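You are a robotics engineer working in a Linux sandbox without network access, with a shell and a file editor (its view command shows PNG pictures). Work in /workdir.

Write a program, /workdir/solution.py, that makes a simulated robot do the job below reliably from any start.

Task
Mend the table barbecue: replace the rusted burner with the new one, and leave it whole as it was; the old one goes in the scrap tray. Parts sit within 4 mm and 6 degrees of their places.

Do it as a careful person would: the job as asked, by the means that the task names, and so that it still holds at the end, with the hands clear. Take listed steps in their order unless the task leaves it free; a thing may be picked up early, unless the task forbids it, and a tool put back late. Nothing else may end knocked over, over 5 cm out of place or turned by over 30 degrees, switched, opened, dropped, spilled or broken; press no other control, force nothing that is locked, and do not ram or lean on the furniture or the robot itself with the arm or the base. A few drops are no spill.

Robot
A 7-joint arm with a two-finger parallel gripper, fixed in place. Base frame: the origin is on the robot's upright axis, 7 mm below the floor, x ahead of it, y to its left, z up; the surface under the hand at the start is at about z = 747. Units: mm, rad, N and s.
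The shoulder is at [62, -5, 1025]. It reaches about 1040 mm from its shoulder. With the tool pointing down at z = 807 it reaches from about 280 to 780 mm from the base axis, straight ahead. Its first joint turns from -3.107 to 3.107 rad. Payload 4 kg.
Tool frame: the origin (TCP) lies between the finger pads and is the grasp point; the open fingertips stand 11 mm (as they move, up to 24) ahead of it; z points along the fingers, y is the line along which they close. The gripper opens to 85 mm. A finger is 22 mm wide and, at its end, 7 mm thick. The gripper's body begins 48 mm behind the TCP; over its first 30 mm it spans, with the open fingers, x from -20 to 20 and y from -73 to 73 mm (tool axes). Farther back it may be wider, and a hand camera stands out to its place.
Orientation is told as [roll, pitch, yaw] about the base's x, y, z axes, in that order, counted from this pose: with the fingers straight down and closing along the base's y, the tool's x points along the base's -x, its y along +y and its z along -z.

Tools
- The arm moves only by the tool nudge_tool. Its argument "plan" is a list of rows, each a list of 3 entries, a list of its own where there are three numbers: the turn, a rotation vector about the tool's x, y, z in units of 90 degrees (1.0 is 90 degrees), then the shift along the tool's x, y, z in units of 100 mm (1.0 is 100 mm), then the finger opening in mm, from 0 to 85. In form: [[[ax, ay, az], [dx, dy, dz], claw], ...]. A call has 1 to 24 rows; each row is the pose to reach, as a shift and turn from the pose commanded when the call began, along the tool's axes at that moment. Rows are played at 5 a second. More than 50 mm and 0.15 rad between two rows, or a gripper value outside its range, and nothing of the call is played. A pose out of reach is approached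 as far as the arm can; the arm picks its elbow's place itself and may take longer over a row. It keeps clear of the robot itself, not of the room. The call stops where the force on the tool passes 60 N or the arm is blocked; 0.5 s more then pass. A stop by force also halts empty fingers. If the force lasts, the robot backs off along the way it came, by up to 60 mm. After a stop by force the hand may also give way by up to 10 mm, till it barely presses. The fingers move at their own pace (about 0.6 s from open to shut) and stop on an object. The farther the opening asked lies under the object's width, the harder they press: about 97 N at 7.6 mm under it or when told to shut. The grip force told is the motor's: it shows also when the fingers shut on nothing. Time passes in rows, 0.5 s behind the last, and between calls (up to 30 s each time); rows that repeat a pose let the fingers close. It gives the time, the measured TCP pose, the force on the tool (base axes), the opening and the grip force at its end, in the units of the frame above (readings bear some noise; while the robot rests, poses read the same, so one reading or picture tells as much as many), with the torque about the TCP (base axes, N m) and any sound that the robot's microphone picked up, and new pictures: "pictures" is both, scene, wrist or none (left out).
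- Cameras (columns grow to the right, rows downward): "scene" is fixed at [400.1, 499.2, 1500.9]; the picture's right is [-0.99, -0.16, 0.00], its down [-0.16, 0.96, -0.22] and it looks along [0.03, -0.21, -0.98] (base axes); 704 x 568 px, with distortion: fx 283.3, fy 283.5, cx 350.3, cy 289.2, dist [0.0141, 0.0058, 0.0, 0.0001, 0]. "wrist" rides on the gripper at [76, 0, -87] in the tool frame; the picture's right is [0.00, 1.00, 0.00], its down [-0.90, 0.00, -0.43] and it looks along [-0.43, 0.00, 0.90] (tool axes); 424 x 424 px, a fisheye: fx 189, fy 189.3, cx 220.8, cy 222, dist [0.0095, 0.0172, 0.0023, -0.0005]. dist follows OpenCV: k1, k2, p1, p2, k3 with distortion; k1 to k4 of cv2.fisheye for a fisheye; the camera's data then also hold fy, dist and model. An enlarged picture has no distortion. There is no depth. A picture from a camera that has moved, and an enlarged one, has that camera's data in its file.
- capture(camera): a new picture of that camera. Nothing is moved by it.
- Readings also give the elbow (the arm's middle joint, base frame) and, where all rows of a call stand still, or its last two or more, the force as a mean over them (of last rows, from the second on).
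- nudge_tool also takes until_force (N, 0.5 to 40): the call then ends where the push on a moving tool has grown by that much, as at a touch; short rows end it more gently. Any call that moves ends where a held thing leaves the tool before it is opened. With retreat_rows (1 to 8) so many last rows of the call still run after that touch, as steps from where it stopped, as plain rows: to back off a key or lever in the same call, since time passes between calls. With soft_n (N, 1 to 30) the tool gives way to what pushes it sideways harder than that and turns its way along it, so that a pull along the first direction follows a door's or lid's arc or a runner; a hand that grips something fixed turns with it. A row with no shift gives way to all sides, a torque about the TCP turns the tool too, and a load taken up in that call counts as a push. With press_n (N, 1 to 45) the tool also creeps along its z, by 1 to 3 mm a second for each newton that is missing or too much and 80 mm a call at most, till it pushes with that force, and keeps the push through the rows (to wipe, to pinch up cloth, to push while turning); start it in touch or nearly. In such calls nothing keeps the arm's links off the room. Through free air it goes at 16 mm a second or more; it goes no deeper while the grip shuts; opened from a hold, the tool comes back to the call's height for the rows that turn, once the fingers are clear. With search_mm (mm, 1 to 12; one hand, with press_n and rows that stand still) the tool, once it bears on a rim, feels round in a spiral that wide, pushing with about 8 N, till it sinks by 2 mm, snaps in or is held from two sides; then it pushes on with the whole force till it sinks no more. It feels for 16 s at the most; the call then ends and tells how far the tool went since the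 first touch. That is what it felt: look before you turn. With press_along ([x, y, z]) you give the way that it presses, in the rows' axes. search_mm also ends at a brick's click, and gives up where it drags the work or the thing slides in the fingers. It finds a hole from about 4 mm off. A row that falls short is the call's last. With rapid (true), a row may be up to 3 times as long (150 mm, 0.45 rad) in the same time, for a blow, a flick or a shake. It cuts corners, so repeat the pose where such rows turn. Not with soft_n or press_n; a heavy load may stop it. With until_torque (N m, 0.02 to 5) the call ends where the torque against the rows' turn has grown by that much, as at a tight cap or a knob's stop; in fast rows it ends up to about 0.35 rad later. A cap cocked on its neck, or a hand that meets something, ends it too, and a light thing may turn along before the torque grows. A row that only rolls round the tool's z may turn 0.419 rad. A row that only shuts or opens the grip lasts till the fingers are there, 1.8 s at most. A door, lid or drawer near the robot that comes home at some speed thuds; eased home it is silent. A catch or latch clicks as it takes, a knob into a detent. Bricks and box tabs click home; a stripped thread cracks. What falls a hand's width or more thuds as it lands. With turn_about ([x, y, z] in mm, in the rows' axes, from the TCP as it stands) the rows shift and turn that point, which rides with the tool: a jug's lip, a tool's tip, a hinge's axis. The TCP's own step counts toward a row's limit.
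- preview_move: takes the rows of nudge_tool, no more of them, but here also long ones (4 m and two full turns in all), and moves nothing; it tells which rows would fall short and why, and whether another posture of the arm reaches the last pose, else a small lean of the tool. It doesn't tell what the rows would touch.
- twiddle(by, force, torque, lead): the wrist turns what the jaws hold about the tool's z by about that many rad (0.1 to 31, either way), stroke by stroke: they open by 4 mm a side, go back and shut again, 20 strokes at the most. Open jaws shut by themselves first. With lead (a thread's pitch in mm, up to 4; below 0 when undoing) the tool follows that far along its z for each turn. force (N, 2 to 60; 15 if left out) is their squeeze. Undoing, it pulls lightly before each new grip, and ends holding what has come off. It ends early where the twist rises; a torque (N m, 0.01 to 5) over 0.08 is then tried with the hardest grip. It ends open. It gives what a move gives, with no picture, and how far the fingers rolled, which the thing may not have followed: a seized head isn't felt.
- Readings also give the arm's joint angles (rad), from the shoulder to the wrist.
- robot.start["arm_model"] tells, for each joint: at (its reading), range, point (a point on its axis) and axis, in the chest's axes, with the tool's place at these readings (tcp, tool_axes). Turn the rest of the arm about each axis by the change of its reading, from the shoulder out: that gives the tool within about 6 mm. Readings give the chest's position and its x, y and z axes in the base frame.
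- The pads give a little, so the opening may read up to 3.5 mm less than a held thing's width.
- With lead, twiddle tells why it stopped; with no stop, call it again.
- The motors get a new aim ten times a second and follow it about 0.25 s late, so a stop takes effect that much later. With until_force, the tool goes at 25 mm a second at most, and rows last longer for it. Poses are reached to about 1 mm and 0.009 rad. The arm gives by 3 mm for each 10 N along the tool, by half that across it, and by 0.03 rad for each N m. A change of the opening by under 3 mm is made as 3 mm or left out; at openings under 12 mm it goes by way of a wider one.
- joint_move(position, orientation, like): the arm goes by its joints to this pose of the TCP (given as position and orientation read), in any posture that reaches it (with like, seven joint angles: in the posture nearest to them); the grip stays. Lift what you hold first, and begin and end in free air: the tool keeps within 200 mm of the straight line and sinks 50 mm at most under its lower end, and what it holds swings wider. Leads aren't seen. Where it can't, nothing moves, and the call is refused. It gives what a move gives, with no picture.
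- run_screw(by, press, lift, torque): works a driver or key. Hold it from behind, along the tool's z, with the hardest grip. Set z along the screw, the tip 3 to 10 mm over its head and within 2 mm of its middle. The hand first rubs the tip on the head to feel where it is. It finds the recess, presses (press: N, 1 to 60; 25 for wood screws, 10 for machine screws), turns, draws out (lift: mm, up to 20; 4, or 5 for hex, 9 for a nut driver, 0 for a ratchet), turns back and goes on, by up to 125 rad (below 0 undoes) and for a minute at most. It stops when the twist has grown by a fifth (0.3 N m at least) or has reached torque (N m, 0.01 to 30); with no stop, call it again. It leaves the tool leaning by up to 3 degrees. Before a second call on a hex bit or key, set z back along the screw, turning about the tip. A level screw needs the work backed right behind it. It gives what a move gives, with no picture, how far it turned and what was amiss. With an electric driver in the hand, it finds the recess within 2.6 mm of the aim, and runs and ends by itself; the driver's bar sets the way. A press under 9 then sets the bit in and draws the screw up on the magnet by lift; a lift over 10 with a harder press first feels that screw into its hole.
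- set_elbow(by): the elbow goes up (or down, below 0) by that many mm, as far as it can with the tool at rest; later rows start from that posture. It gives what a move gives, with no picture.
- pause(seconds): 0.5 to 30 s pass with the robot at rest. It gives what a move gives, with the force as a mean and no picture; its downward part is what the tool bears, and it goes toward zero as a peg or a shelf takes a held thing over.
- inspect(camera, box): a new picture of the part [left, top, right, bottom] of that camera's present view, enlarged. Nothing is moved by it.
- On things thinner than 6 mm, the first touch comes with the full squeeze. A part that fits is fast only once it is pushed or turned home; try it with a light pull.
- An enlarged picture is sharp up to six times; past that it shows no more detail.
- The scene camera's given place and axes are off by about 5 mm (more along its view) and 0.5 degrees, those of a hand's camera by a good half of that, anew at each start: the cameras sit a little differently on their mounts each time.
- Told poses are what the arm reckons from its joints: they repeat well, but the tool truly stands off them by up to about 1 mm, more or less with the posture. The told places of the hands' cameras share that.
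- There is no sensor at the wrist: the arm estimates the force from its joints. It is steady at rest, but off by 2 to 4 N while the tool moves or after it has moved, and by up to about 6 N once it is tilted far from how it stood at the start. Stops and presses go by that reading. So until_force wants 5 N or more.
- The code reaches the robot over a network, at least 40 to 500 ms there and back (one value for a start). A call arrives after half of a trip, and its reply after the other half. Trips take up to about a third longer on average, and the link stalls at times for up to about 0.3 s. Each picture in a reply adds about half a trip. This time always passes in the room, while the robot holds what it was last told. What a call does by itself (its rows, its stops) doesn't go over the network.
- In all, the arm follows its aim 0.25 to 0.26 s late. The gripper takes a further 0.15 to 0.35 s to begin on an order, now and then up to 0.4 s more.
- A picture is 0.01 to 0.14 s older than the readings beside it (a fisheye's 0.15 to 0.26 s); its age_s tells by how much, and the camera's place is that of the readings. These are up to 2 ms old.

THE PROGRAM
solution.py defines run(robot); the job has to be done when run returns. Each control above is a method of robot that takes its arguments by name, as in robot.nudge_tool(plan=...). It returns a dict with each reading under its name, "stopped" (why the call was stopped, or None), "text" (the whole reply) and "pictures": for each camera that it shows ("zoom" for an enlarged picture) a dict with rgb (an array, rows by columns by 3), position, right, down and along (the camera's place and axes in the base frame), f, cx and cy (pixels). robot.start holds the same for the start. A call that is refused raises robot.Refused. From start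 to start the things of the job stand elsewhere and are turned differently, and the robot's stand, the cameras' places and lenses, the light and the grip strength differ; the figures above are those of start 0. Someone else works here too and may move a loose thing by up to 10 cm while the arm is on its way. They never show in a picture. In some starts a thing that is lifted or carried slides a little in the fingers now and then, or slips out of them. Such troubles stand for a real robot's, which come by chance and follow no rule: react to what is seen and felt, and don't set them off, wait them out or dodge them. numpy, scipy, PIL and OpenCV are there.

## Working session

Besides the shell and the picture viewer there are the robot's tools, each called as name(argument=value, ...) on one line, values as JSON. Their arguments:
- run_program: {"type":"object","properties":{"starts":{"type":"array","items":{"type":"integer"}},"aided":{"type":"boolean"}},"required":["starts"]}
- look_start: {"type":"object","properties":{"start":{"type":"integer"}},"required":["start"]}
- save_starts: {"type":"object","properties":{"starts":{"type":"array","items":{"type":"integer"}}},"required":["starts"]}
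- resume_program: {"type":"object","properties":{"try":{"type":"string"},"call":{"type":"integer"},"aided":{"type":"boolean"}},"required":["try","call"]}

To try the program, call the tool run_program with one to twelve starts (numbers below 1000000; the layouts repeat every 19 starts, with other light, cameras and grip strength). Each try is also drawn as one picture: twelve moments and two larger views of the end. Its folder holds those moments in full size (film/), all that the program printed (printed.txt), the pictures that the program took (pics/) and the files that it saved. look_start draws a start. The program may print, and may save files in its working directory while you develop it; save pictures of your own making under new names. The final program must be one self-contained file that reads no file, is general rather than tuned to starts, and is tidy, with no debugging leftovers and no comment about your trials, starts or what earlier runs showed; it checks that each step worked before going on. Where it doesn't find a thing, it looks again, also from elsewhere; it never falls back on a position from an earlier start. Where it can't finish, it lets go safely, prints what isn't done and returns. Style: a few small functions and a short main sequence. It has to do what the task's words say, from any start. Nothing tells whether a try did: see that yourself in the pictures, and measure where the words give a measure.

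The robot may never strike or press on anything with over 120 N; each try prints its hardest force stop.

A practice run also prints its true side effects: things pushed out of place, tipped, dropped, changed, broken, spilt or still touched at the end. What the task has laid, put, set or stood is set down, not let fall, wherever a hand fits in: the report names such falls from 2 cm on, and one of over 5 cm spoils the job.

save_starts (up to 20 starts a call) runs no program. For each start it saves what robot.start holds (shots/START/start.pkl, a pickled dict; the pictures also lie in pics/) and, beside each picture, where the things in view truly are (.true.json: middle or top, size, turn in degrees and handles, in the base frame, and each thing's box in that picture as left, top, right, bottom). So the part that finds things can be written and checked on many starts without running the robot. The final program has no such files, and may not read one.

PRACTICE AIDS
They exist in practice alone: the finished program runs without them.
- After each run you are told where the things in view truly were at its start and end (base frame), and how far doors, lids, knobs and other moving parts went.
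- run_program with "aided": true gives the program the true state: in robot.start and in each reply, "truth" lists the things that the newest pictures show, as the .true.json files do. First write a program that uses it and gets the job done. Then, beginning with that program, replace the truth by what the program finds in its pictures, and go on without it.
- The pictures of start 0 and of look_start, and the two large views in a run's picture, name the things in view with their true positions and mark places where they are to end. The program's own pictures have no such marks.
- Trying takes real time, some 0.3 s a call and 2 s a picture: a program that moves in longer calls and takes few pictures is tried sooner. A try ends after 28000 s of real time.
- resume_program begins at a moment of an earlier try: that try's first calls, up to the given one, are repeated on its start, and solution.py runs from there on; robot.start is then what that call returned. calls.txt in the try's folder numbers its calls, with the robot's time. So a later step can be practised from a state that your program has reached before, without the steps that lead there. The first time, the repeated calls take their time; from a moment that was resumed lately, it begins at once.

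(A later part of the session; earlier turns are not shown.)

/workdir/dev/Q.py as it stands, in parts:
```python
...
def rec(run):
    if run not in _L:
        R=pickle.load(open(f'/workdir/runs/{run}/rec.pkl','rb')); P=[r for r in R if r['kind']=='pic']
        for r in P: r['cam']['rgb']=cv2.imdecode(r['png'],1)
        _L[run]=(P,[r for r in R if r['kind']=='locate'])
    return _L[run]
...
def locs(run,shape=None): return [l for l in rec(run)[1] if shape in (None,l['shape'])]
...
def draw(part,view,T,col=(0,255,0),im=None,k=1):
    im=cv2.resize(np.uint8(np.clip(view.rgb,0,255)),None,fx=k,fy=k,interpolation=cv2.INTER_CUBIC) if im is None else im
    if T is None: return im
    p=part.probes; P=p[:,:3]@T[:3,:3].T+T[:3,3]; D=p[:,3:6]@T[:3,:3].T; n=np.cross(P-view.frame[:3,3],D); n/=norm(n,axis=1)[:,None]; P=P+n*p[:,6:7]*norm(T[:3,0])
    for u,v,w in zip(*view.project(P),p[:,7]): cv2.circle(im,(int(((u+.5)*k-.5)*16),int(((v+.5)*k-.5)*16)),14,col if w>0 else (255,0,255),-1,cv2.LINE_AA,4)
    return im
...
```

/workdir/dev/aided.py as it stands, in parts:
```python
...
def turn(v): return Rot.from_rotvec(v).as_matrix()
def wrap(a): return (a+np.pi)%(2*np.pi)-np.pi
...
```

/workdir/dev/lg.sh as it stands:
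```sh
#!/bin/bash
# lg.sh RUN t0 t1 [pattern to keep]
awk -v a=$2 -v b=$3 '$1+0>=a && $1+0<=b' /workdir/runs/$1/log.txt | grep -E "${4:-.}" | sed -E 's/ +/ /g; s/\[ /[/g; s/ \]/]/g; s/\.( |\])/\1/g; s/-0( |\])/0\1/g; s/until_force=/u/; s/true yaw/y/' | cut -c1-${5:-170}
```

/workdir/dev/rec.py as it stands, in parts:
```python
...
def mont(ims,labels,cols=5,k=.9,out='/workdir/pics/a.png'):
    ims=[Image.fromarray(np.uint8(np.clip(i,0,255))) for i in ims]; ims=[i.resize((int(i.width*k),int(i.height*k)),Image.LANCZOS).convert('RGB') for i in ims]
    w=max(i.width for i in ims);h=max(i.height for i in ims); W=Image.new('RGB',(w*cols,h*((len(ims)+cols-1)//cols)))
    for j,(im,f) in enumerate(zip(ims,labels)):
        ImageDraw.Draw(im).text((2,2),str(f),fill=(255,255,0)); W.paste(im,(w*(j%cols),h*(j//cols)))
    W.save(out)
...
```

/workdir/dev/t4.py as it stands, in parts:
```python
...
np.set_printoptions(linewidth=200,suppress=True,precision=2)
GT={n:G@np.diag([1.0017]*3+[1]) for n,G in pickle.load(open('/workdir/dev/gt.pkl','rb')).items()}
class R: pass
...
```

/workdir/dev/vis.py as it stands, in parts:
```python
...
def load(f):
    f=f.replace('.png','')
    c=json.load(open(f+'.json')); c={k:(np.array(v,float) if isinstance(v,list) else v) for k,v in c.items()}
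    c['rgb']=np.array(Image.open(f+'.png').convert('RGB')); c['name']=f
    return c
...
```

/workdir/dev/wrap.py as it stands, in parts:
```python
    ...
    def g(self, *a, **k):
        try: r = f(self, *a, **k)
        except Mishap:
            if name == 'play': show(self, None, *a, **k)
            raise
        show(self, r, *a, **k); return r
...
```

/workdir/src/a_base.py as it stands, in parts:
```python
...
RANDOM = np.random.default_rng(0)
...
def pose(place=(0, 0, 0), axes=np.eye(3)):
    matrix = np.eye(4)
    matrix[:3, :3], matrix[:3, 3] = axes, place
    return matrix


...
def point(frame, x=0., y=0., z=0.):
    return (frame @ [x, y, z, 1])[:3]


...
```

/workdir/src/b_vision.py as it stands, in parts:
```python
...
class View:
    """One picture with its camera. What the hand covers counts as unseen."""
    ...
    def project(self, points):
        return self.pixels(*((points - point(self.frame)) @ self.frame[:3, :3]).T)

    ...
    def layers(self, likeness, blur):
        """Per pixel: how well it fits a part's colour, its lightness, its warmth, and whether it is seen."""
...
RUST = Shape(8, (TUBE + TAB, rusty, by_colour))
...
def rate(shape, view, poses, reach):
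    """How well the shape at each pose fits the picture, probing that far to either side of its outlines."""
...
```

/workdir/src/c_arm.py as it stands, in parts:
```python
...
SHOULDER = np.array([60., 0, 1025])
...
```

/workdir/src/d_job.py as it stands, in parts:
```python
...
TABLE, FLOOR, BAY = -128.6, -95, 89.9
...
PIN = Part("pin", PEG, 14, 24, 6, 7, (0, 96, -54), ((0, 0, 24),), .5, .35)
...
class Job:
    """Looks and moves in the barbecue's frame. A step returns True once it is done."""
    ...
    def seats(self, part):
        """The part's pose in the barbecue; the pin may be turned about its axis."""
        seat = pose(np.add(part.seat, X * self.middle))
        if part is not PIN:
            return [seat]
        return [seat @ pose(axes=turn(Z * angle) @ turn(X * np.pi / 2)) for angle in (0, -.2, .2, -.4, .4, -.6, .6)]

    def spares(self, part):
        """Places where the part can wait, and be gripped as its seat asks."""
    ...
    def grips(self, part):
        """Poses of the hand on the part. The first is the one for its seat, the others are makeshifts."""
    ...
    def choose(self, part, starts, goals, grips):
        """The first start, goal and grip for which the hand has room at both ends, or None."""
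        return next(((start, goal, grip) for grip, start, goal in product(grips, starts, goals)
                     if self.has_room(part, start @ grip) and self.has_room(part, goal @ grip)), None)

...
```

```bash
cd /workdir && cat > dev/pin.py <<'E'
from Q import *
for run in sys.argv[1:]:
    P,L=rec(run); print(run); last=None
    for i,r in enumerate(P):
        G=r['G']
        for t in r['truth'] or []:
            if t['name']=='burner pin':
                c=point(inv(G),*t['centre'])
                if norm(c-[-90,96,-63])>6:
                    s=f"{c.round(0)} {np.degrees(wrap(np.radians(t['yaw'])-np.arctan2(G[1,0],G[0,0]))):.0f}/{t['tilt']}"
                    if s!=last: print(' ',i,s,end=';')
                    last=s
    print()
E
cd dev; python3 pin.py 025_start0 025_start5 025_start2; cd ..; bash dev/lg.sh 025_start2 390 620 "KNOB|STOP|press_n|u28|MISHAP" 150; python3 dev/Q.py "025_start0:42,44,45" 3 1.2
```

```text
025_start0
  13 [ 90.  97. -62.] 0/0;  15 [-304.  -61.   63.] -161/92;  37 [-304.  -60. -122.] -160/90;  40 [90. 97. 56.] 10/0;  41 [ 89.  96. -35.] 10/0;  43 [-304.  -60.   70.] -162/100;  44 [-311.  -38. -122.] -161/90;  46 [-397.  -44. -122.] -149/90;
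025_start5
  13 [ 90.  96. -63.] -0/0;  17 [ 90.  96. -63.] -0/1;  18 [-303.  -59.   63.] -161/90;  37 [-305.  -60. -122.] -161/90;
025_start2
  13 [ 90.  98. -62.] -0/0;  15 [-306.  -60.   64.] -160/92;  38 [-306.  -61. -122.] -160/90;  40 [-306.  -61. -122.] -161/90;  41 [90. 96. 59.] 17/0;  42 [ 89.  97. -34.] 17/0;  44 [-305.  -60.   67.] -163/98;  45 [-305.  -60. -122.] -160/90;  48 [88. 96. 58.] 25/3;  49 [ 88.  96. -34.] 25/3;  51 [ 90.  98. -62.] 28/1;  54 [ 90.  98. -62.] 28/0;
 443.1 KNOB [43] 1500 0.67 [88.8 97.3 -24.3 96.7 0.1 0.2] ERR [-0.1 1.3 1.2] y 16.9 tilt 0 0.0s
 448.2 > [97.5 76.7 -16.5 38.6 0.2 -0.1] F [0 -1 -1] M [0.1 -0.1 0.2] o 13.1 STOP u5 
 451.5 > [89.9 76.5 -16.7 38.4 -0.5 0.1] F [0 0 -2] M [-0.1 0.1 0.2] o 13.1 STOP u5 
 454.4 > [89.6 77.8 -16.8 38.5 0.2 -0.1] F [0 0 -3] M [0.2 -0.1 0.1] o 13.1 STOP u5 
 457.4 > [90 75.5 -16.8 38.5 0.2 -0.1] F [1 -1 -2] M [0.3 0.1 0.3] o 13.1 STOP u5 
 460.4 > [91.5 75.5 -16.7 38.8 -0.1 0] F [-1 0 -1] M [0 -0.2 0.1] o 13.1 STOP u5 
 463.5 > [88.1 76.1 -17 38.8 -0.1 0] F [-1 -1 -1] M [0.2 -0.1 0.2] o 13.1 STOP u5 
 466.7 > [89.9 79 -16.9 38.7 0.2 0] F [1 -1 -1] M [0 0.1 0.2] o 13.1 STOP u5 
 470.0 > [89.9 74 -16.8 38.3 -0.1 0] F [1 -1 -2] M [0.1 0.1 0.2] o 13.1 STOP u5 
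 493.1 > [-295.7 -86.7 -102 -12.2 70.1 -145.7] F [0 -1 -1] M [0 0 0.1] o 13.1 STOP u5 
 496.9 MISHAP fit_pin : the pin does not go into its hole
 565.5 KNOB [50] 1500 0.76 [89.1 95.5 -24.1 87.7 0.2 0.1] ERR [1 -1.2 1.4] y 24.9 tilt 3 0.0s
 570.6 > [97.8 75.4 -18.9 47.9 -0.2 0.1] F [-1 0 -2] M [0.1 0 0.1] o 13.1 STOP u5 
 574.2 > [89.5 74.7 -18.8 47.3 0.4 -0.1] F [1 0 -2] M [0 0.1 0.3] o 13.1 STOP u5 
 578.0 > [90 76.4 -25 47.3 -0.3 0.2] F [-1 1 -3] M [0.1 0 0.2] o 12.8 STOP u5 
 583.2 > [89.8 77.4 -36.4 48.9 -0.3 -0.4] F [2 -5 16] M [0.4 -0.1 0] o 12.8 press_n=16 
 588.4 > [90.1 77.3 -40.3 48.9 -0.4 -0.2] F [2 -5 15] M [0.5 -0.2 0] o 12.8 press_n=16 heard: snap 
 593.6 > [90.1 77.6 -41.3 48.8 -0.2 -0.3] F [4 -6 16] M [0.4 0 0.1] o 12.8 press_n=16 
 598.9 > [89.9 77.8 -41.2 48.6 -0.3 -0.3] F [4 -5 14] M [0.5 -0.1 0.2] o 12.8 press_n=16 
```

View /workdir/pics/a.png

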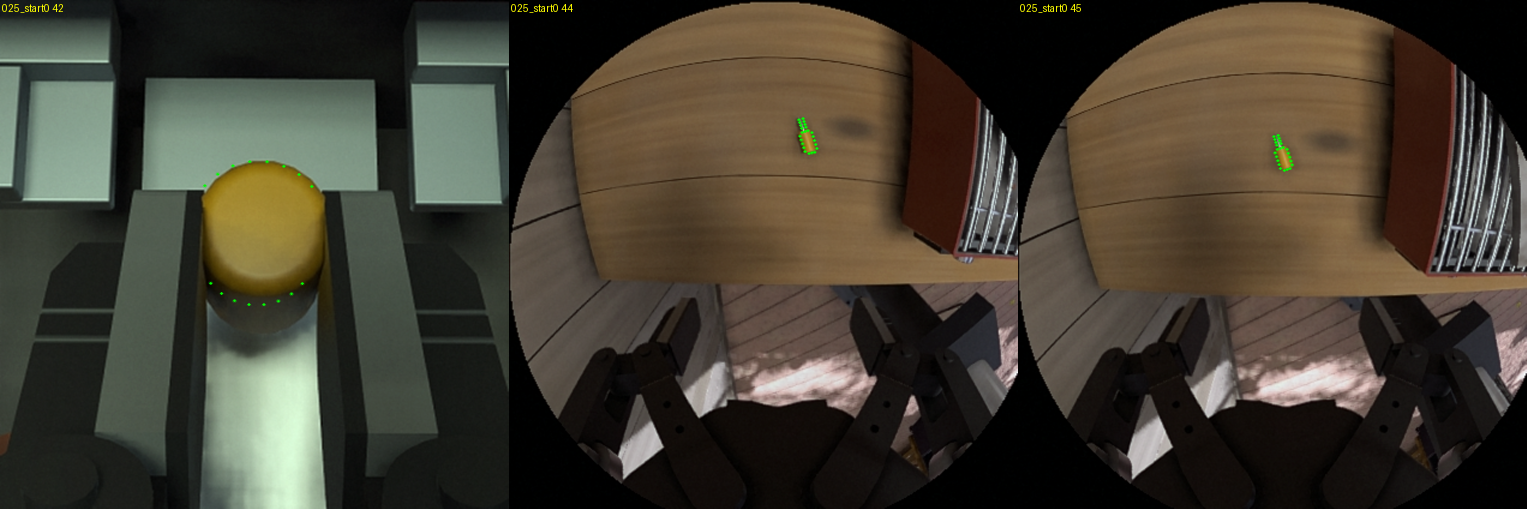

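```bash
cd /workdir && cat dev/t4.py | head -30; cat > dev/t5.py <<'E'
from Q import *
GT=pickle.load(open('/workdir/dev/gt.pkl','rb'))
for k,G in GT.items():
    T=json.load(open(glob.glob(f'/workdir/shots/{k}/pics/*scene*.true.json')[0]))
    T=T if isinstance(T,list) else T.get('things',T)
    s=f"{k} s{norm(G[:3,0]):.2f} sh{point(inv(G),*SHOULDER).round().astype(int)}"
    for t in T:
        c=point(inv(G),*t.get('centre',t.get('top')))
        if abs(c[0])>185 or abs(c[1])>170:
            if t['name']!='scrap': s+=f" {t['name'][:8]}{c[:2].round().astype(int)}{np.degrees(wrap(np.radians(t['yaw'])-np.arctan2(G[1,0],G[0,0]))):.0f}"
    print(s.replace('  ',' ').replace('[ ','['))
ims=[cv2.imread(glob.glob(f'/workdir/shots/{k}/pics/*scene.png')[0])[...,::-1] for k in (0,1,10,13,14,4)]
mont([cv2.resize(np.ascontiguousarray(i[40:520,80:640]),None,fx=.9,fy=.9) for i in ims],['0','1','10','13','14','4'],3,1)
E
cd dev; python3 t5.py
```

```text
import sys,pickle,time; sys.path.insert(0,'/workdir/dev')
for f in ('a_base','b_vision','c_arm','d_job'): exec(open(f'/workdir/src/{f}.py').read())
np.set_printoptions(linewidth=200,suppress=True,precision=2)
GT={n:G@np.diag([1.0017]*3+[1]) for n,G in pickle.load(open('/workdir/dev/gt.pkl','rb')).items()}
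class R: pass
for n in range(19):
    r=R(); r.start=pickle.load(open(f'/workdir/shots/{n}/start.pkl','rb')); j=Job(r); j.box=GT[n]; j.where[NEW]=np.eye(4)
    box,q=locate(FIREBOX,[View(r.start['pictures']['scene'])],pose((400,0,872)),[400,750,0,0,0,np.pi/2,.08],40000,12)
    box=box@HALF_TURN if point(inv(box),*SHOULDER)[1]>0 else box; D=inv(GT[n])@box
    out=[]
    for part in GRATE,TENT,NEW,PIN:
        g=j.grips(part)[:1]; p=j.choose(part,j.seats(part),j.spares(part),g)
        out.append(None if p is None else ([i for i,s in enumerate(j.seats(part)) if np.allclose(s,p[0])][0],[j.has_room(part,s@g[0]) for s in j.spares(part)]))
    print(n,D[:2,3].round(),round(np.degrees(np.arctan2(D[1,0],D[0,0]))),round(norm(D[:3,0]),2),round(q,2),point(inv(GT[n]),*SHOULDER).round(),out)
0 s0.92 sh[261 -559 174] burner[218 31]3 scrap tr[419 -12]12
1 s1.00 sh[260 -557 152] burner[275 14]-3 scrap tr[412 -12]5
2 s0.93 sh[357 -498 181] burner[240 44]179 scrap tr[398 -6]-10
3 s1.01 sh[269 -555 149] burner[254 34]178
4 s0.95 sh[169 -586 165] burner[281 31]-179
5 s0.99 sh[329 -465 149] burner[263 -20]-4
6 s1.03 sh[297 -369 147] burner[242 87]176
7 s0.99 sh[227 -389 153] burner[220 60]-5
8 s0.99 sh[206 -531 152] burner[248 -51]-172 scrap tr[392 -12]-9
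9 s1.05 sh[196 -538 139] burner[234 -65]6 scrap tr[360 -30]2
10 s1.00 sh[157 -380 152] burner[244 -27]-166 scrap tr[417 -47]-11 leaflet[354 324]-12
11 s0.95 sh[200 -554 169] burner[285 77]-13 scrap tr[424 33]-4
12 s0.98 sh[253 -429 161] burner[245 77]166 scrap tr[379  2]9
13 s0.93 sh[273 -615 180] burner[262 42]179
14 s1.07 sh[184 -332 131] burner[229 -66]-6 scrap tr[350 -8]-0 leaflet[345 295]-0
15 s1.01 sh[167 -562 159] burner[213  5]0 scrap tr[395 -2]13
16 s0.98 sh[203 -478 162] burner[246 -79]5
17 s1.01 sh[110 -421 160] burner[226 41]-173
18 s0.96 sh[288 -389 172] burner[270 -50]-3
```

View /workdir/pics/a.png

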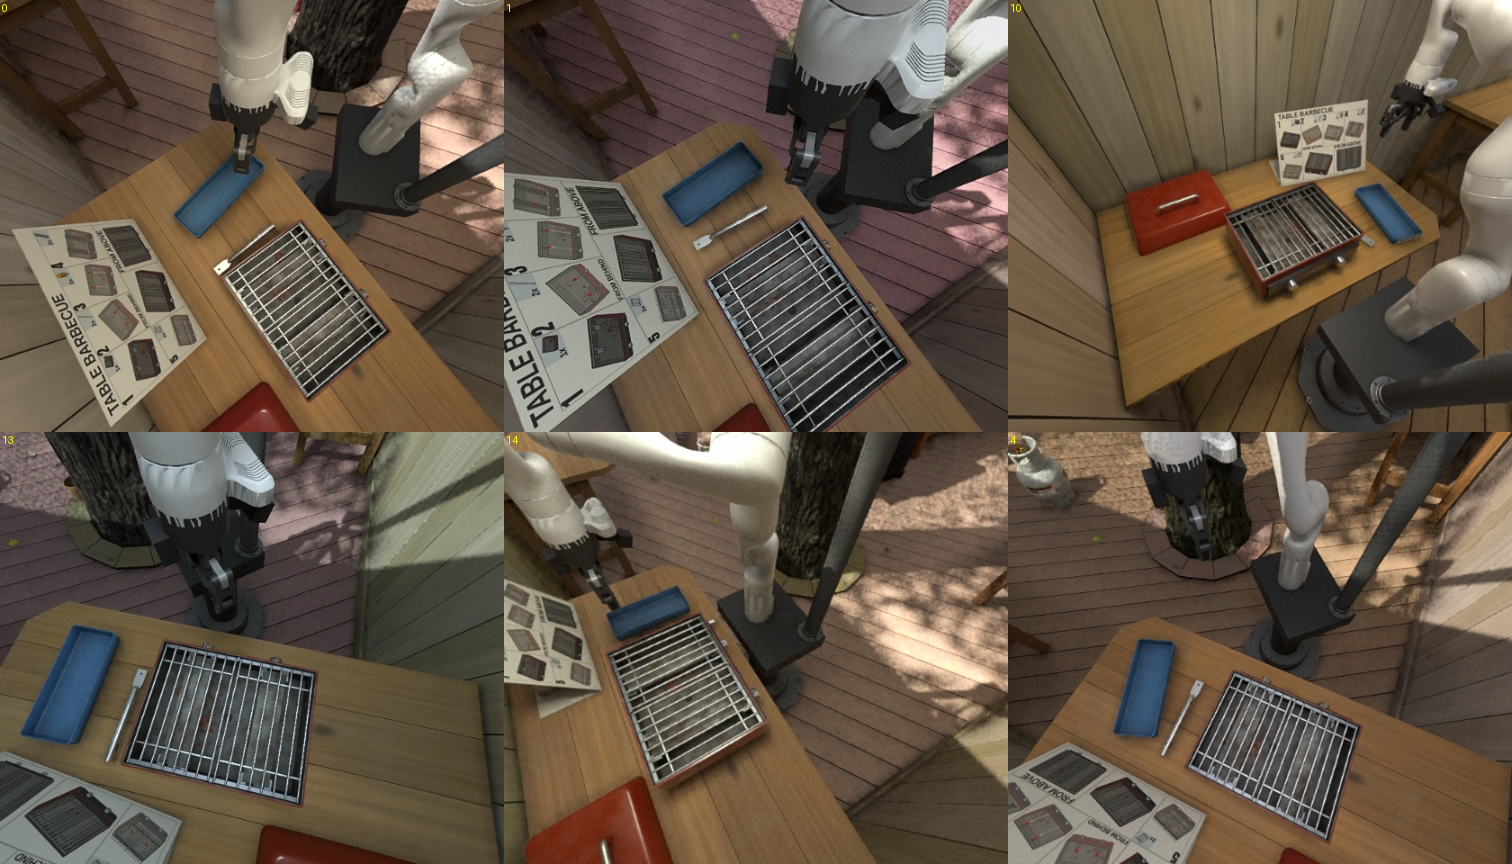

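```bash
cd /workdir && grep -n "search_mm" dev/*.py runs/*/solution.py | cut -c1-190 | awk -F: '!s[$3 $4]++' | head; grep -h -i "since the first touch\|felt\|spiral" runs/*/printed.txt runs/*/log.txt | cut -c1-260 | head -20; bash dev/lg.sh 025_start2 598 720 . 140 | grep -v "swing\|u15\|o 85" | head -70
```

```text
 598.9 > [89.9 77.8 -41.2 48.6 -0.3 -0.3] F [4 -5 14] M [0.5 -0.1 0.2] o 12.8 press_n=16 
 599.9 > [90 77.8 -41.2 48.5 -0.3 -0.3] F [2 -2 8] M [0.6 0 0.3] o 12.8 SHORT [1.134, 0.892, -0.569, 2.018, 2.112, 0.974, -2.478]
 601.7 > [90 77.8 -41.1 48.6 -0.2 -0.2] F [0 -1 -4] M [0.3 0 0.2] o 22.7 
 603.1 > [90.1 62.3 -39.6 47.5 -0.5 -0.1] F [0 0 -3] M [0.1 0 0.1] o 22.7 SHORT [1.141, 0.876, -0.585, 2.046, 2.084, 0.977, -2.478]
 603.1 released
 604.3 > [90.3 62.7 -39.1 47.5 -0.5 -0.1] F [0 -1 -3] M [0.2 0 0.2] o 11.5 
 610.9 > [79.3 99.6 62 16.9 0.3 0.3] F [0 2 -2] M [-0.2 0 0.1] o 11.5 
 613.9 > [79.4 99.6 3 17 0.2 -0.2] F [-1 1 -2] M [-0.2 -0.1 0] o 11.5 u8 
 617.5 > [78.5 101.4 -12.6 17.6 0.1 -0.2] F [2 -1 13] M [-0.1 0 0.1] o 11.5 u28 SHORT [0.894, 0.939, -0.869, 1.459, 1.087, 0.977, -1.239]
 617.5 fit_pin x 2
 617.5 STEP fit flame tent 1
 624.0 > [-151.1 -65.5 92.9 0.1 -0.3 0] F [1 1 -2] M [-0.1 0.1 0] o 11.5 
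 627.8 ROOF [51, 52] 3000 0.36 [-88 -0.7 5 0.9 0.3 25.2] ERR [1 -1.5 0.2] y 24.9 tilt 0 0.3s
 630.0 > [-81.8 -65.9 95.3 0 -0.1 0] F [-1 0 -1] M [0 0 0] o 63.2 
 631.8 > [-88.1 -1.9 62.2 0.6 0.4 25.1] F [-1 2 -1] M [-0.3 -0.2 -0.1] o 63.2 
 633.3 > [-87.9 -1 45.3 0.6 0.4 24.9] F [-1 0 -1] M [-0.2 0 0] o 63.2 u10 
 635.3 > [-87.7 -1.4 28.1 0.6 0.4 25.4] F [2 1 -1] M [-0.2 0.3 0] o 63.2 u6 
 637.2 > [-88 -1.3 28.6 0.7 0.4 25.4] F [1 2 1] M [-0.6 -0.1 0] o 52.8 
 637.2 ROOF [53] 1500 0.22 [-89.8 1.4 2.7 -0.2 0.3 25.2] ERR [-0.8 0.8 -2.1] y 24.9 tilt 0 0.1s
 641.2 > [90.3 -4.3 49.9 1.3 0.1 0.4] F [-2 1 -3] M [-0.2 -0.1 0.1] o 52.8 
 641.2 ROOF [54] 1500 0.23 [90.9 0.1 23.5 0.3 0.2 -0.2] ERR [0.4 0.7 -2.7] y -0.1 tilt 1 0.1s
 643.7 > [89.5 -3.3 21.9 1.3 0 0.3] F [0 0 -2] M [-0.1 0.1 0] o 52.8 u8 
 643.7 ROOF [55] 1500 0.26 [88.7 -0.4 -4.5 0.6 0.1 -0.3] ERR [-1 0.9 -2.9] y -0.1 tilt 1 0.1s
 645.3 > [89.5 -2.7 22.6 0.9 -0.2 0.9] F [0 0 -1] M [0 0 0] o 52.8 
 647.9 > [90.3 -3.1 -6.3 0.7 -0.1 0.5] F [-1 1 -1] M [-0.1 -0.2 0] o 52.8 u7 
 649.7 > [89.9 -3 -19.6 0.7 -0.1 0.5] F [-1 1 -1] M [-0.2 0 0.1] o 52.8 u7 
 649.7 ROOF [56] 1500 0.26 [90.2 0.6 -45.9 -0.6 -0.1 0] ERR [-0.3 1.3 -2.6] y 0.9 tilt 0 0.1s
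 651.4 > [89.8 -3.4 -19.7 1.1 0.2 0.6] F [0 1 -2] M [-0.1 0.1 0.1] o 52.8 u6 
 652.4 > [89.8 -3.6 -19.9 1.1 0.2 0.6] F [0 1 -2] M [-0.1 0.1 0.1] o 52.8 
 653.8 > [89.8 -3.6 -19.8 1.1 0.2 0.6] F [0 1 -1] M [-0.1 0.1 0.1] o 63.7 
 655.2 > [90.2 -4 -1.2 1.1 0.2 0.6] F [-1 1 -1] M [-0.2 -0.1 -0.1] o 63.7 
 655.2 released
 655.2 STEP fit flame tent 2
 659.8 > [158 -63.4 93.6 0.3 0 0] F [0 1 -2] M [-0.2 0 0] o 63.7 
 662.9 ROOF [57, 58] 3000 0.42 [89.6 -0.5 -46.6 -0.7 0.5 0.5] ERR [0 1 -0.1] y 0.9 tilt 0 0.3s
 662.9 STEP fit grate 1
 669.1 GRID [59, 60] 3000 0.68 [-88.2 1.4 2.5 0.4 -0.3 0.1] ERR [0.6 -0.7 0.7] y -0.1 tilt 0 0.3s
 669.1 GRID [59, 60] 1500 0.48 [-87.2 -2 -1.7 0 0 0] ERR [1.6 -4.2 -3.5] y -0.1 tilt 0 0.2s
 671.8 > [-92.3 -68.4 93 0 0 0] F [-1 1 -1] M [-0.3 -0.1 0] o 37.1 
 673.8 > [-86.6 -3.1 63.2 0 0 0] F [1 1 -2] M [-0.3 0.2 0] o 37.1 
 675.7 > [-87.5 -2 33.2 -0.1 -0.1 0] F [0 2 -2] M [-0.4 -0.1 0] o 37.1 u10 
 677.9 > [-87.1 -1.7 22.2 0 -0.2 0] F [0 1 -1] M [-0.2 -0.1 0] o 37.1 STOP u6 
 679.3 > [-87.2 -1.7 22.1 0 -0.1 0] F [0 2 -2] M [-0.3 0 0] o 28.5 
 681.1 > [-87.4 -2.3 16.1 0 -0.1 0] F [0 1 -1] M [-0.2 0.1 0] o 28.5 u6 
 682.5 > [-87.5 -2.2 16.4 0 0 0.1] F [1 2 2] M [-0.6 0 0.1] o 26.9 
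 682.5 GRID [61] 1500 0.43 [-87.3 0.2 2.4 0.7 -0.3 0.2] ERR [0 -1.7 0.5] y -0.1 tilt 0 0.1s
 687.1 > [90.3 -2.8 49.2 -0.6 0.6 -0.2] F [0 1 -6] M [-0.4 0 0.1] o 26.9 
 687.1 GRID [62] 1500 0.40 [89.7 2 36 -0.1 0.5 -0.3] ERR [0.6 -0.4 1] y -0.1 tilt 1 0.1s
 689.6 > [89.5 -4.7 20.5 -0.4 0.2 -0.2] F [0 0 -6] M [-0.1 0 0.1] o 26.9 u8 
 689.6 GRID [63] 1500 0.46 [88.4 -0.6 6.6 -0.3 0.6 -0.2] ERR [-1.4 -0.8 0.5] y -0.1 tilt 0 0.1s
 691.2 > [89.6 -4.1 22.3 -0.2 -0.2 -0.2] F [0 0 -7] M [-0.1 0.1 0.1] o 26.9 
 693.5 > [89.7 -4.1 3 -0.2 -0.1 -0.2] F [0 1 -6] M [-0.3 0.4 0] o 26.9 u7 
 693.5 GRID [64] 1500 0.47 [90.6 -0.5 -10.8 0 0.4 -0.3] ERR [-0.7 -0.6 0.2] y -0.1 tilt 0 0.1s
 695.1 > [89.9 -3.4 3.3 -0.2 -0.4 0.3] F [0 1 -6] M [0.1 0.3 -0.1] o 26.9 u6 
 696.1 > [89.9 -3.4 3.4 -0.2 -0.4 0.3] F [1 1 -5] M [-0.1 0.4 -0.1] o 26.9 
 698.2 > [89.8 -3.3 2.9 -0.2 -0.3 0.3] F [1 1 0] M [-0.1 0.2 -0.1] o 36.8 
 699.7 > [89.4 -3.5 19.3 -0.2 -0.4 0.3] F [1 2 -2] M [-0.2 0.2 0] o 37.1 
 699.7 released
 699.7 STEP fit grate 2
 703.6 > [159.9 -72.9 95.5 0.1 -0.3 0.3] F [0 2 -3] M [-0.2 0.1 -0.1] o 37.1 
 707.0 GRID [65, 66] 3000 0.78 [90.5 0.3 -10.7 -0.3 0.3 0.4] ERR [-0.1 -0.5 0.3] y 0.9 tilt 0 0.3s
 714.0 END grate[91 1 -15]1/0 tent[90 -1 -36]1/0 burner[90 -8 -69]-0/0 pin[90 98 -62]28/0 burner[397 -6 -115]-9/0 tray[397 -6 -110]-10/0
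```

```bash
cd /workdir && for r in 0 1 2 5; do bash dev/lg.sh 025_start$r 0 400 "BOWL|RUST" 130; done; python3 dev/Q.py "025_start5:19,23,24" 3 1.2
```

```text
 173.5 BOWL [16] 12000 0.93 [418.7 -10.8 -128.6 0 0 12.2] ERR [0.9 0.8 -0.9] y 12.1 tilt 0 0.1s
 177.8 RUST [17, 18] 3000 0.56 [90.1 -7.5 -68.2 -1.2 0 -0.2] ERR [-0.1 0.7 0.7] y 0.1 tilt 0 0.2s
 189.3 RUST [19] 1500 0.51 [89.8 -6.9 -69 -0.7 0.2 -0.2] ERR [-0.4 1.2 -0.1] y 0.1 tilt 0 0.1s
 201.0 BOWL [20] 12000 0.81 [417.9 -10.7 -128.6 0 0 11.9] ERR [0.1 0.9 -0.9] y 12.1 tilt 0 0.1s
 202.9 RUST [21] 1500 0.63 [417.6 -7.6 28 0.2 -0.2 12] ERR [1.3 2.4 -2.3] y 12.1 tilt 1 0.1s
 224.7 BOWL [22] 12000 0.89 [418.8 -11.3 -128.6 0 0 11.9] ERR [1 0.3 -0.9] y 12.1 tilt 0 0.1s
 228.0 RUST [23, 24] 3000 0.59 [417.6 -10.8 -117 -1.3 0 11.9] ERR [1.4 0.7 -2.3] y 12.1 tilt 0 0.2s
 228.0 RUST [23, 24] 1500 0.58 [417.4 -11 -119.1 0 0 11.8] ERR [1.2 0.6 -4.4] y 12.1 tilt 0 0.1s
 153.3 BOWL [16] 12000 0.93 [410.5 -11.6 -128.6 0 0 4.4] ERR [-0.4 0.7 -0.4] y 4.5 tilt 0 0.1s
 156.7 RUST [17, 18] 3000 0.54 [87.8 -9.2 -69.9 -1.7 0 1.2] ERR [0.2 -0.2 -1.5] y 1.5 tilt 0 0.2s
 167.2 RUST [19] 1500 0.50 [87.4 -8 -71.4 -0.6 0.1 1] ERR [-0.2 0.9 -3] y 1.5 tilt 0 0.1s
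 178.1 BOWL [20] 12000 0.88 [411.9 -9.9 -128.6 0 0 4.4] ERR [1.1 2.4 -0.3] y 4.5 tilt 0 0.1s
 179.6 RUST [21] 1500 0.64 [411.8 -9.7 31.4 0.2 0.3 4.5] ERR [0.3 0.5 -1.1] y 4.5 tilt 2 0.1s
 200.6 BOWL [22] 12000 0.94 [410.8 -10.9 -128.6 0 0 4.6] ERR [-0.1 1.5 -0.4] y 4.5 tilt 0 0.1s
 203.1 RUST [23, 24] 3000 0.56 [412.9 -8.5 -118.1 -2.4 -0.3 4.5] ERR [0.7 2.5 -2.7] y 4.5 tilt 0 0.2s
 203.1 RUST [23, 24] 1500 0.54 [412.8 -9.9 -119.1 0 0 4.2] ERR [0.6 1 -3.7] y 4.5 tilt 0 0.1s
 192.9 BOWL [16] 12000 0.94 [397.6 -7.5 -128.6 0 0 -9.7] ERR [0.7 -1.8 -0.4] y -10.1 tilt 0 0.1s
 197.6 RUST [17, 18] 3000 0.55 [89.7 -8.3 -69.2 -1.6 0 0.3] ERR [-0.4 -0.1 -0.6] y -0.1 tilt 0 0.2s
 209.1 RUST [19] 1500 0.54 [90.1 -8 -68.5 -1.7 0.1 0.3] ERR [0 0.2 0.1] y -0.1 tilt 0 0.1s
 221.7 BOWL [20] 12000 0.87 [397.2 -6.7 -128.6 0 0 -9.7] ERR [0.3 -1 -0.4] y -10.1 tilt 0 0.1s
 224.4 RUST [21] 1500 0.61 [398.2 -7.8 31.6 -1.1 0 -9.8] ERR [0.7 0.2 -0.3] y -10.1 tilt 1 0.1s
 247.4 BOWL [22] 12000 0.94 [397.3 -7.2 -128.6 0 0 -9.8] ERR [0.4 -1.5 -0.4] y -10.1 tilt 0 0.1s
 251.0 RUST [23, 24] 3000 0.53 [397.1 -7.2 -117 -1.8 0.2 -9.8] ERR [0.2 -1.4 -2.4] y -9.1 tilt 0 0.2s
 251.0 RUST [23, 24] 1500 0.52 [396.8 -8 -119.1 0 0 -9.9] ERR [-0.1 -2.2 -4.5] y -9.1 tilt 0 0.1s
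 167.5 BOWL [19] 12000 0.79 [410.7 12.3 -128.6 0 0 9.6] ERR [2.4 -19.5 -1.1] y 9.6 tilt 0 0.1s
 171.0 RUST [20, 21] 3000 0.56 [89.9 -8.4 -69.3 -1.3 0 -0.1] ERR [0.6 0.1 -1] y -0.4 tilt 0 0.2s
 180.8 RUST [22] 1500 0.47 [90 -7.7 -69.2 -0.7 0 -0.1] ERR [-0.8 0.7 -0.9] y -0.4 tilt 1 0.1s
 191.4 BOWL [23] 12000 0.72 [418.2 -28.7 -128.6 0 0 9.2] ERR [9.9 -60.5 -1.1] y 9.6 tilt 0 0.1s
 192.4 BOWL [24] 12000 0.66 [411.3 9.1 -128.6 0 0 9.1] ERR [3 -22.7 -1.1] y 9.6 tilt 0 0.1s
 193.9 RUST [25] 1500 0.58 [410.7 10.3 32.5 0 -0.1 9.3] ERR [-1 1.8 -1] y 8.6 tilt 1 0.1s
 214.5 BOWL [26] 12000 0.79 [410.1 16.8 -128.6 0 0 9.1] ERR [1.8 -15 -1.1] y 9.6 tilt 0 0.1s
 216.9 RUST [27, 28] 3000 0.57 [411.2 6.2 -121.8 -2.4 -0.3 8.4] ERR [-0.7 -0.9 -6.1] y 8.6 tilt 0 0.2s
 216.9 RUST [27, 28] 1500 0.54 [412.2 3.2 -119.1 0 0 8] ERR [0.3 -3.9 -3.4] y 8.6 tilt 0 0.1s
```

View /workdir/pics/a.png

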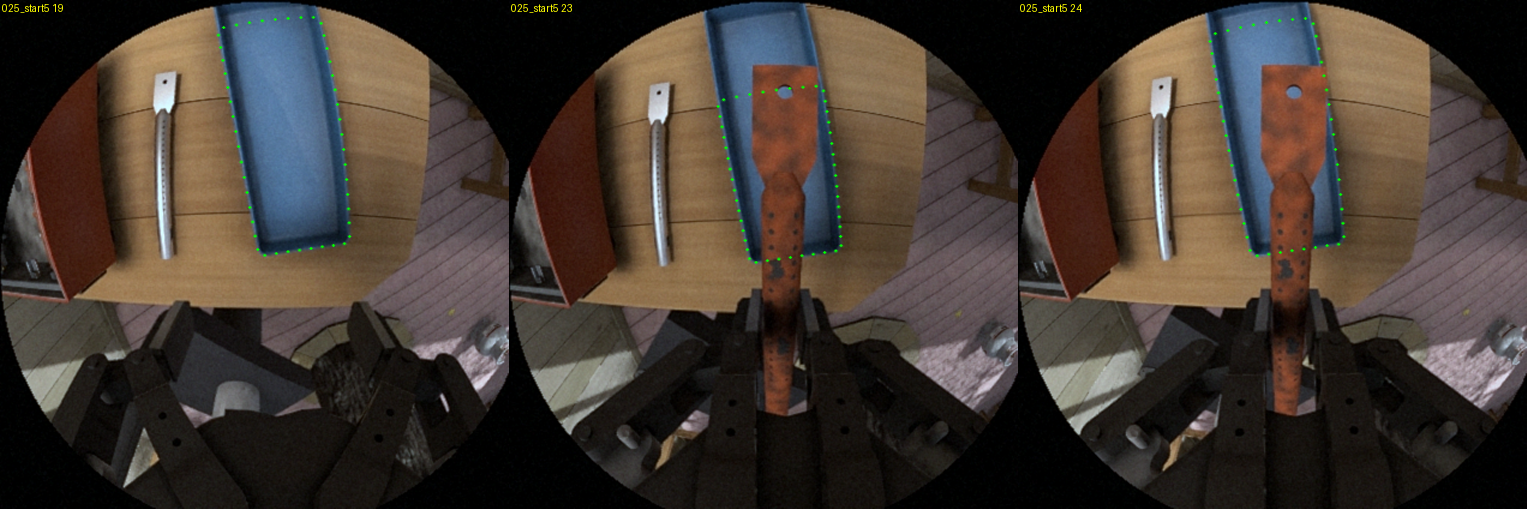

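```bash
cd /workdir/dev && cat > t6.py <<'E'
from Q import *
GT=pickle.load(open('/workdir/dev/gt.pkl','rb'))
for k,G in GT.items():
    for f in glob.glob(f'/workdir/shots/{k}/pics/*.true.json'):
        T=json.load(open(f)); T=T if isinstance(T,list) else T.get('things',T)
        t=[t for t in T if t['name']=='scrap tray']
        if t: print(k,(np.array(t[0]['size'])/norm(G[:3,0])).round(),end=' '); break
print()
for run in ['025_start0','025_start1','025_start2','025_start5']:
    print(run,[norm(l['at'][:3,:3],axis=0)[:2] for l in locs(run,'BOWL')])
    P,L=rec(run); r=P[7]; vs=[]
    for i in range(6):
        v=View(P[i]['cam'],r['white'],r['mount'],85); v.frame=inv(r['box'])@v.frame; vs.append(v)
    print(np.array([rate(RUST,v,np.array([pose((x,-8.65,-68.6)) for x in (-BAY,BAY)]),3) for v in vs]).T)
E
python3 t6.py
```

```text
0 [111. 328.  38.] 1 [115. 290.  37.] 2 [115. 314.  37.] 8 [105. 307.  39.] 9 [109. 271.  37.] 10 [114. 271.  35.] 11 [125. 329.  39.] 12 [107. 296.  35.] 14 [105. 253.  36.] 15 [108. 279.  34.] 
025_start0 [array([0.99, 1.13]), array([1.  , 1.12]), array([0.99, 1.12])]
[[ 0.  0.  0.  0.  0.  0.]
 [ 0. -0.  0.  0. -0.  0.]]
025_start1 [array([1.01, 0.98]), array([1.02, 0.99]), array([1.01, 0.98])]
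[[0. 0. 0. 0. 0. 0.]
 [0. 0. 0. 0. 0. 0.]]
025_start2 [array([1.02, 1.07]), array([1.02, 1.07]), array([1.02, 1.06])]
[[0. 0. 0. 0. 0. 0.]
 [0. 0. 0. 0. 0. 0.]]
025_start5 [array([0.96, 0.9 ]), array([0.96, 0.63]), array([0.96, 0.88]), array([0.96, 0.94])]
[[ 0.  0. -0.  0. -0. -0.]
 [ 0. -0.  0. -0.  0.  0.]]
```

```bash
cd /workdir/dev && cat > t6.py <<'E'
from Q import *
ims=[]
for run in ['025_start0','025_start1','025_start2','025_start5']:
    P,L=rec(run); r=P[7]; vs=[]
    for i in range(6):
        v=View(P[i]['cam'],r['white'],r['mount'],85); v.frame=inv(r['box'])@v.frame; vs.append(v)
    out=[]
    for x in -BAY,BAY:
        pl=RANDOM.uniform(-1,1,(4000,3))*[60,110,0]+[x,0,-40]
        out.append([v.layers(rusty,1)[(*np.int32(v.project(pl)).clip(0,423)[::-1],0)].mean()*100 for v in vs])
    print(np.array(out))
    if run[-1] in '05': ims+=[draw(None,v,None,k=1.2) for v in (vs[0],vs[2],vs[3])]
mont(ims,['']*6,3,1)
E
python3 t6.py
```

```text
[[0.   0.   0.   0.   0.   0.  ]
 [1.52 1.4  1.35 1.39 0.5  1.36]]
[[0.   0.   0.   0.   0.   0.  ]
 [1.09 0.71 0.56 0.61 0.23 0.45]]
[[0.   0.   0.   0.   0.   0.  ]
 [1.33 1.26 1.17 1.38 0.3  1.14]]
[[0.   0.   0.03 0.   0.   0.11]
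 [1.89 1.34 1.11 1.27 0.48 1.3 ]]
```

View /workdir/pics/a.png

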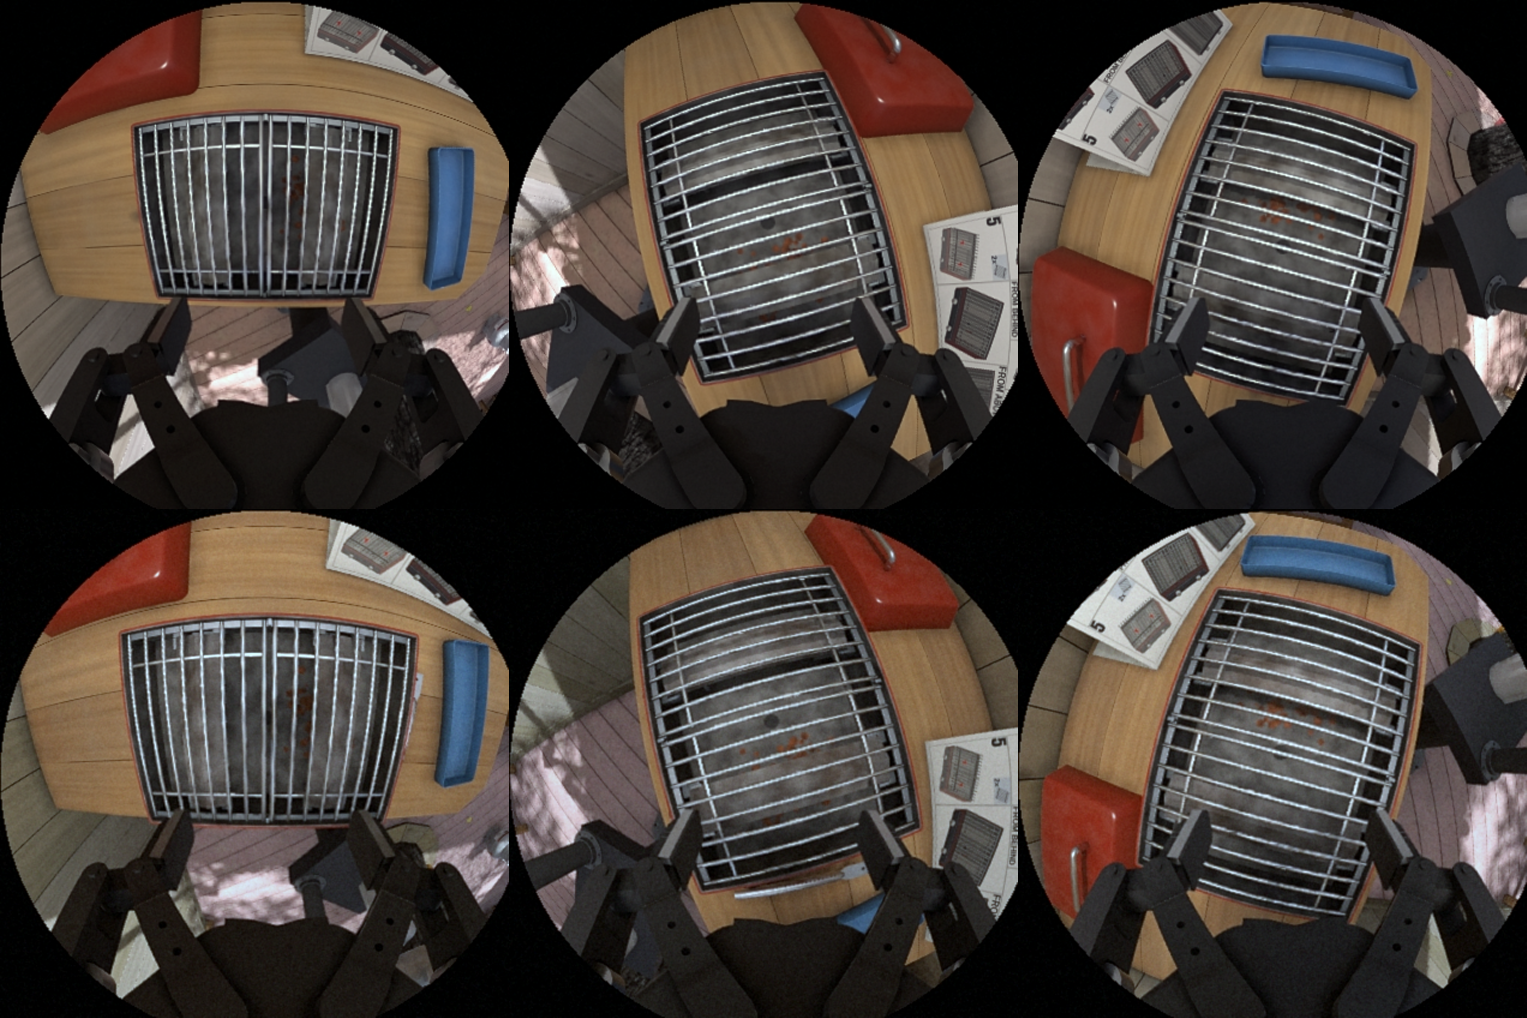

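```bash
cd /workdir/dev && cat > t7.py <<'E'
from Q import *
GT=pickle.load(open('/workdir/dev/gt.pkl','rb'))
for d in sorted(glob.glob('/workdir/runs/0*/rec.pkl')):
    run=d.split('/')[-2]
    if int(run[:3])<int(sys.argv[1]): continue
    R=pickle.load(open(d,'rb')); G=GT[int(run.split('start')[1])%19]; out=[]
    for name,z0,z1,seat in (('wire grate',-135,3,-15.6),('flame tent',-135,20,-35),('scrap tray',-200,0,0),('table barbecue',-200,0,0)):
        seq=[]
        for r in R:
            for t in (r.get('truth') or []) if isinstance(r,dict) else []:
                c=point(inv(G),*t['centre']) if 'centre' in t else None
                if t['name']==name and z0<c[2]<z1 and not (abs(abs(c[0])-90)<9 and abs(c[1])<12 and (abs(c[2]-seat)<6 or c[0]>0)):
                    if not seq or norm(c-seq[-1][0])>7: seq.append((c,np.degrees(wrap(np.radians(t['yaw'])-np.arctan2(G[1,0],G[0,0]))),r.get('tag')))
        if len(seq)>1: out.append(name+' '+' '.join(f'{c.round()}{y:.0f}({g})' for c,y,g in seq))
    if out: print(run,*out)
E
python3 t7.py 14
```

```text
014_start0 wire grate [-87.   1.  -2.]0(left grate) [-90. -10.  -7.]0(pulled) [-87.   1.  -2.]0(over pin) flame tent [-100.    0.   15.]0(left tent) [-90.  -8. -26.]0(pulled) table barbecue [  0.  -6. -65.]0(overview) [  0. -12. -56.]0(pulled) [  1.  -7. -65.]0(over pin)
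014_start2 wire grate [-88.   1.  -2.]-0(left grate) [-82.  -4.  -2.]-3(over pin) [104.  -1.   3.]-0(over tent2) [ 97. -15. -23.]-2(left tent2) flame tent [-103.    1.   14.]-0(left tent) [-96.  -3.  14.]-3(over pin) [ 41. -21. -36.]-2(left tent2) table barbecue [  0.  -6. -64.]-0(overview) [  6. -15. -64.]-3(over pin)
018_start0 wire grate [-86.   0.  -2.]0(left grate) [103.  -0.  -3.]0(over tent2) flame tent [-100.    1.   15.]0(left tent) [107.   4.  10.]1(took grate2)
019_start5 wire grate [-89.   0.  -3.]-0(left grate) [-47.   1.  -3.]-0(slipped)
019_start7 scrap tray [ 362.   15. -111.]13(cal0) [ 373.   13. -111.]11(dragged) [ 382.   11. -111.]10(see new)
020_start1 flame tent [-134.   -0.   15.]-87(left tent) [-142.   -5.   15.]-75(took tent2) [-140.  -12.   15.]-71(took tent2)
020_start3 flame tent [-124.   -4.   15.]-83(left tent) [-78.  11.  15.]-73(see pin)
022_start0 flame tent [107.  -1. -41.]8(take_off flame tent) [-88.  -2.  15.]26(draw_pin)
024_start1 scrap tray [ 412.  -12. -111.]5(survey) [ 403.  -15. -111.]7(scrap) [ 395.  -19. -111.]10(scrap) [ 388.  -22. -111.]13(scrap)
025_start5 flame tent [-31.  -3.  15.]20(take_off flame tent) [-89.   0.  15.]25(draw_pin)
```

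```bash
cd /workdir/dev && cat > t8.py <<'E'
from Q import *
GT={n:G@np.diag([1.0017]*3+[1]) for n,G in pickle.load(open('/workdir/dev/gt.pkl','rb')).items()}
class R: pass
xs=[-450,-400,-350,-300,-250,-225,-205]; ys=[120,60,0,-70,-140,-200]
T=np.zeros((len(ys),len(xs),3)); rng=np.random.default_rng(1)
for n in range(19):
    r=R(); r.start=pickle.load(open(f'/workdir/shots/{n}/start.pkl','rb')); j=Job(r); j.box=GT[n]; g=j.grips(PIN)
    for (a,y),(b,x) in product(enumerate(ys),enumerate(xs)):
        at=pose((x,y,TABLE+7),turn(Z*rng.uniform(-3.14,3.14))); j.where[PIN]=at
        T[a,b,0 if j.choose(PIN,[at],j.seats(PIN),g[:1]) else 1 if j.choose(PIN,[at],j.spares(PIN),g) else 2]+=1
print(xs); print(np.c_[ys,T[...,0],ys,T[...,2]].astype(int))
E
time python3 t8.py
```

```text
[-450, -400, -350, -300, -250, -225, -205]
[[ 120    3    3    1    0    2    1    0  120   11    8    9    9   12   14   16]
 [  60    1    3    1    2    2    2    1   60   11   10    8    9    5   13   15]
 [   0    5    3    4    2    2    1    1    0    4    4    3    5    5    9   10]
 [ -70    4    3    7    5    1    1    1  -70    6    7    0    3    3    8   11]
 [-140    7   10    8    6    8    6    5 -140    3    4    0    0    0    0    7]
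 [-200    7    7    8    6    5    9   11 -200    2    1    1    0    0    0    0]]
real	0m8.767s
user	0m8.882s
sys	0m0.024s
```

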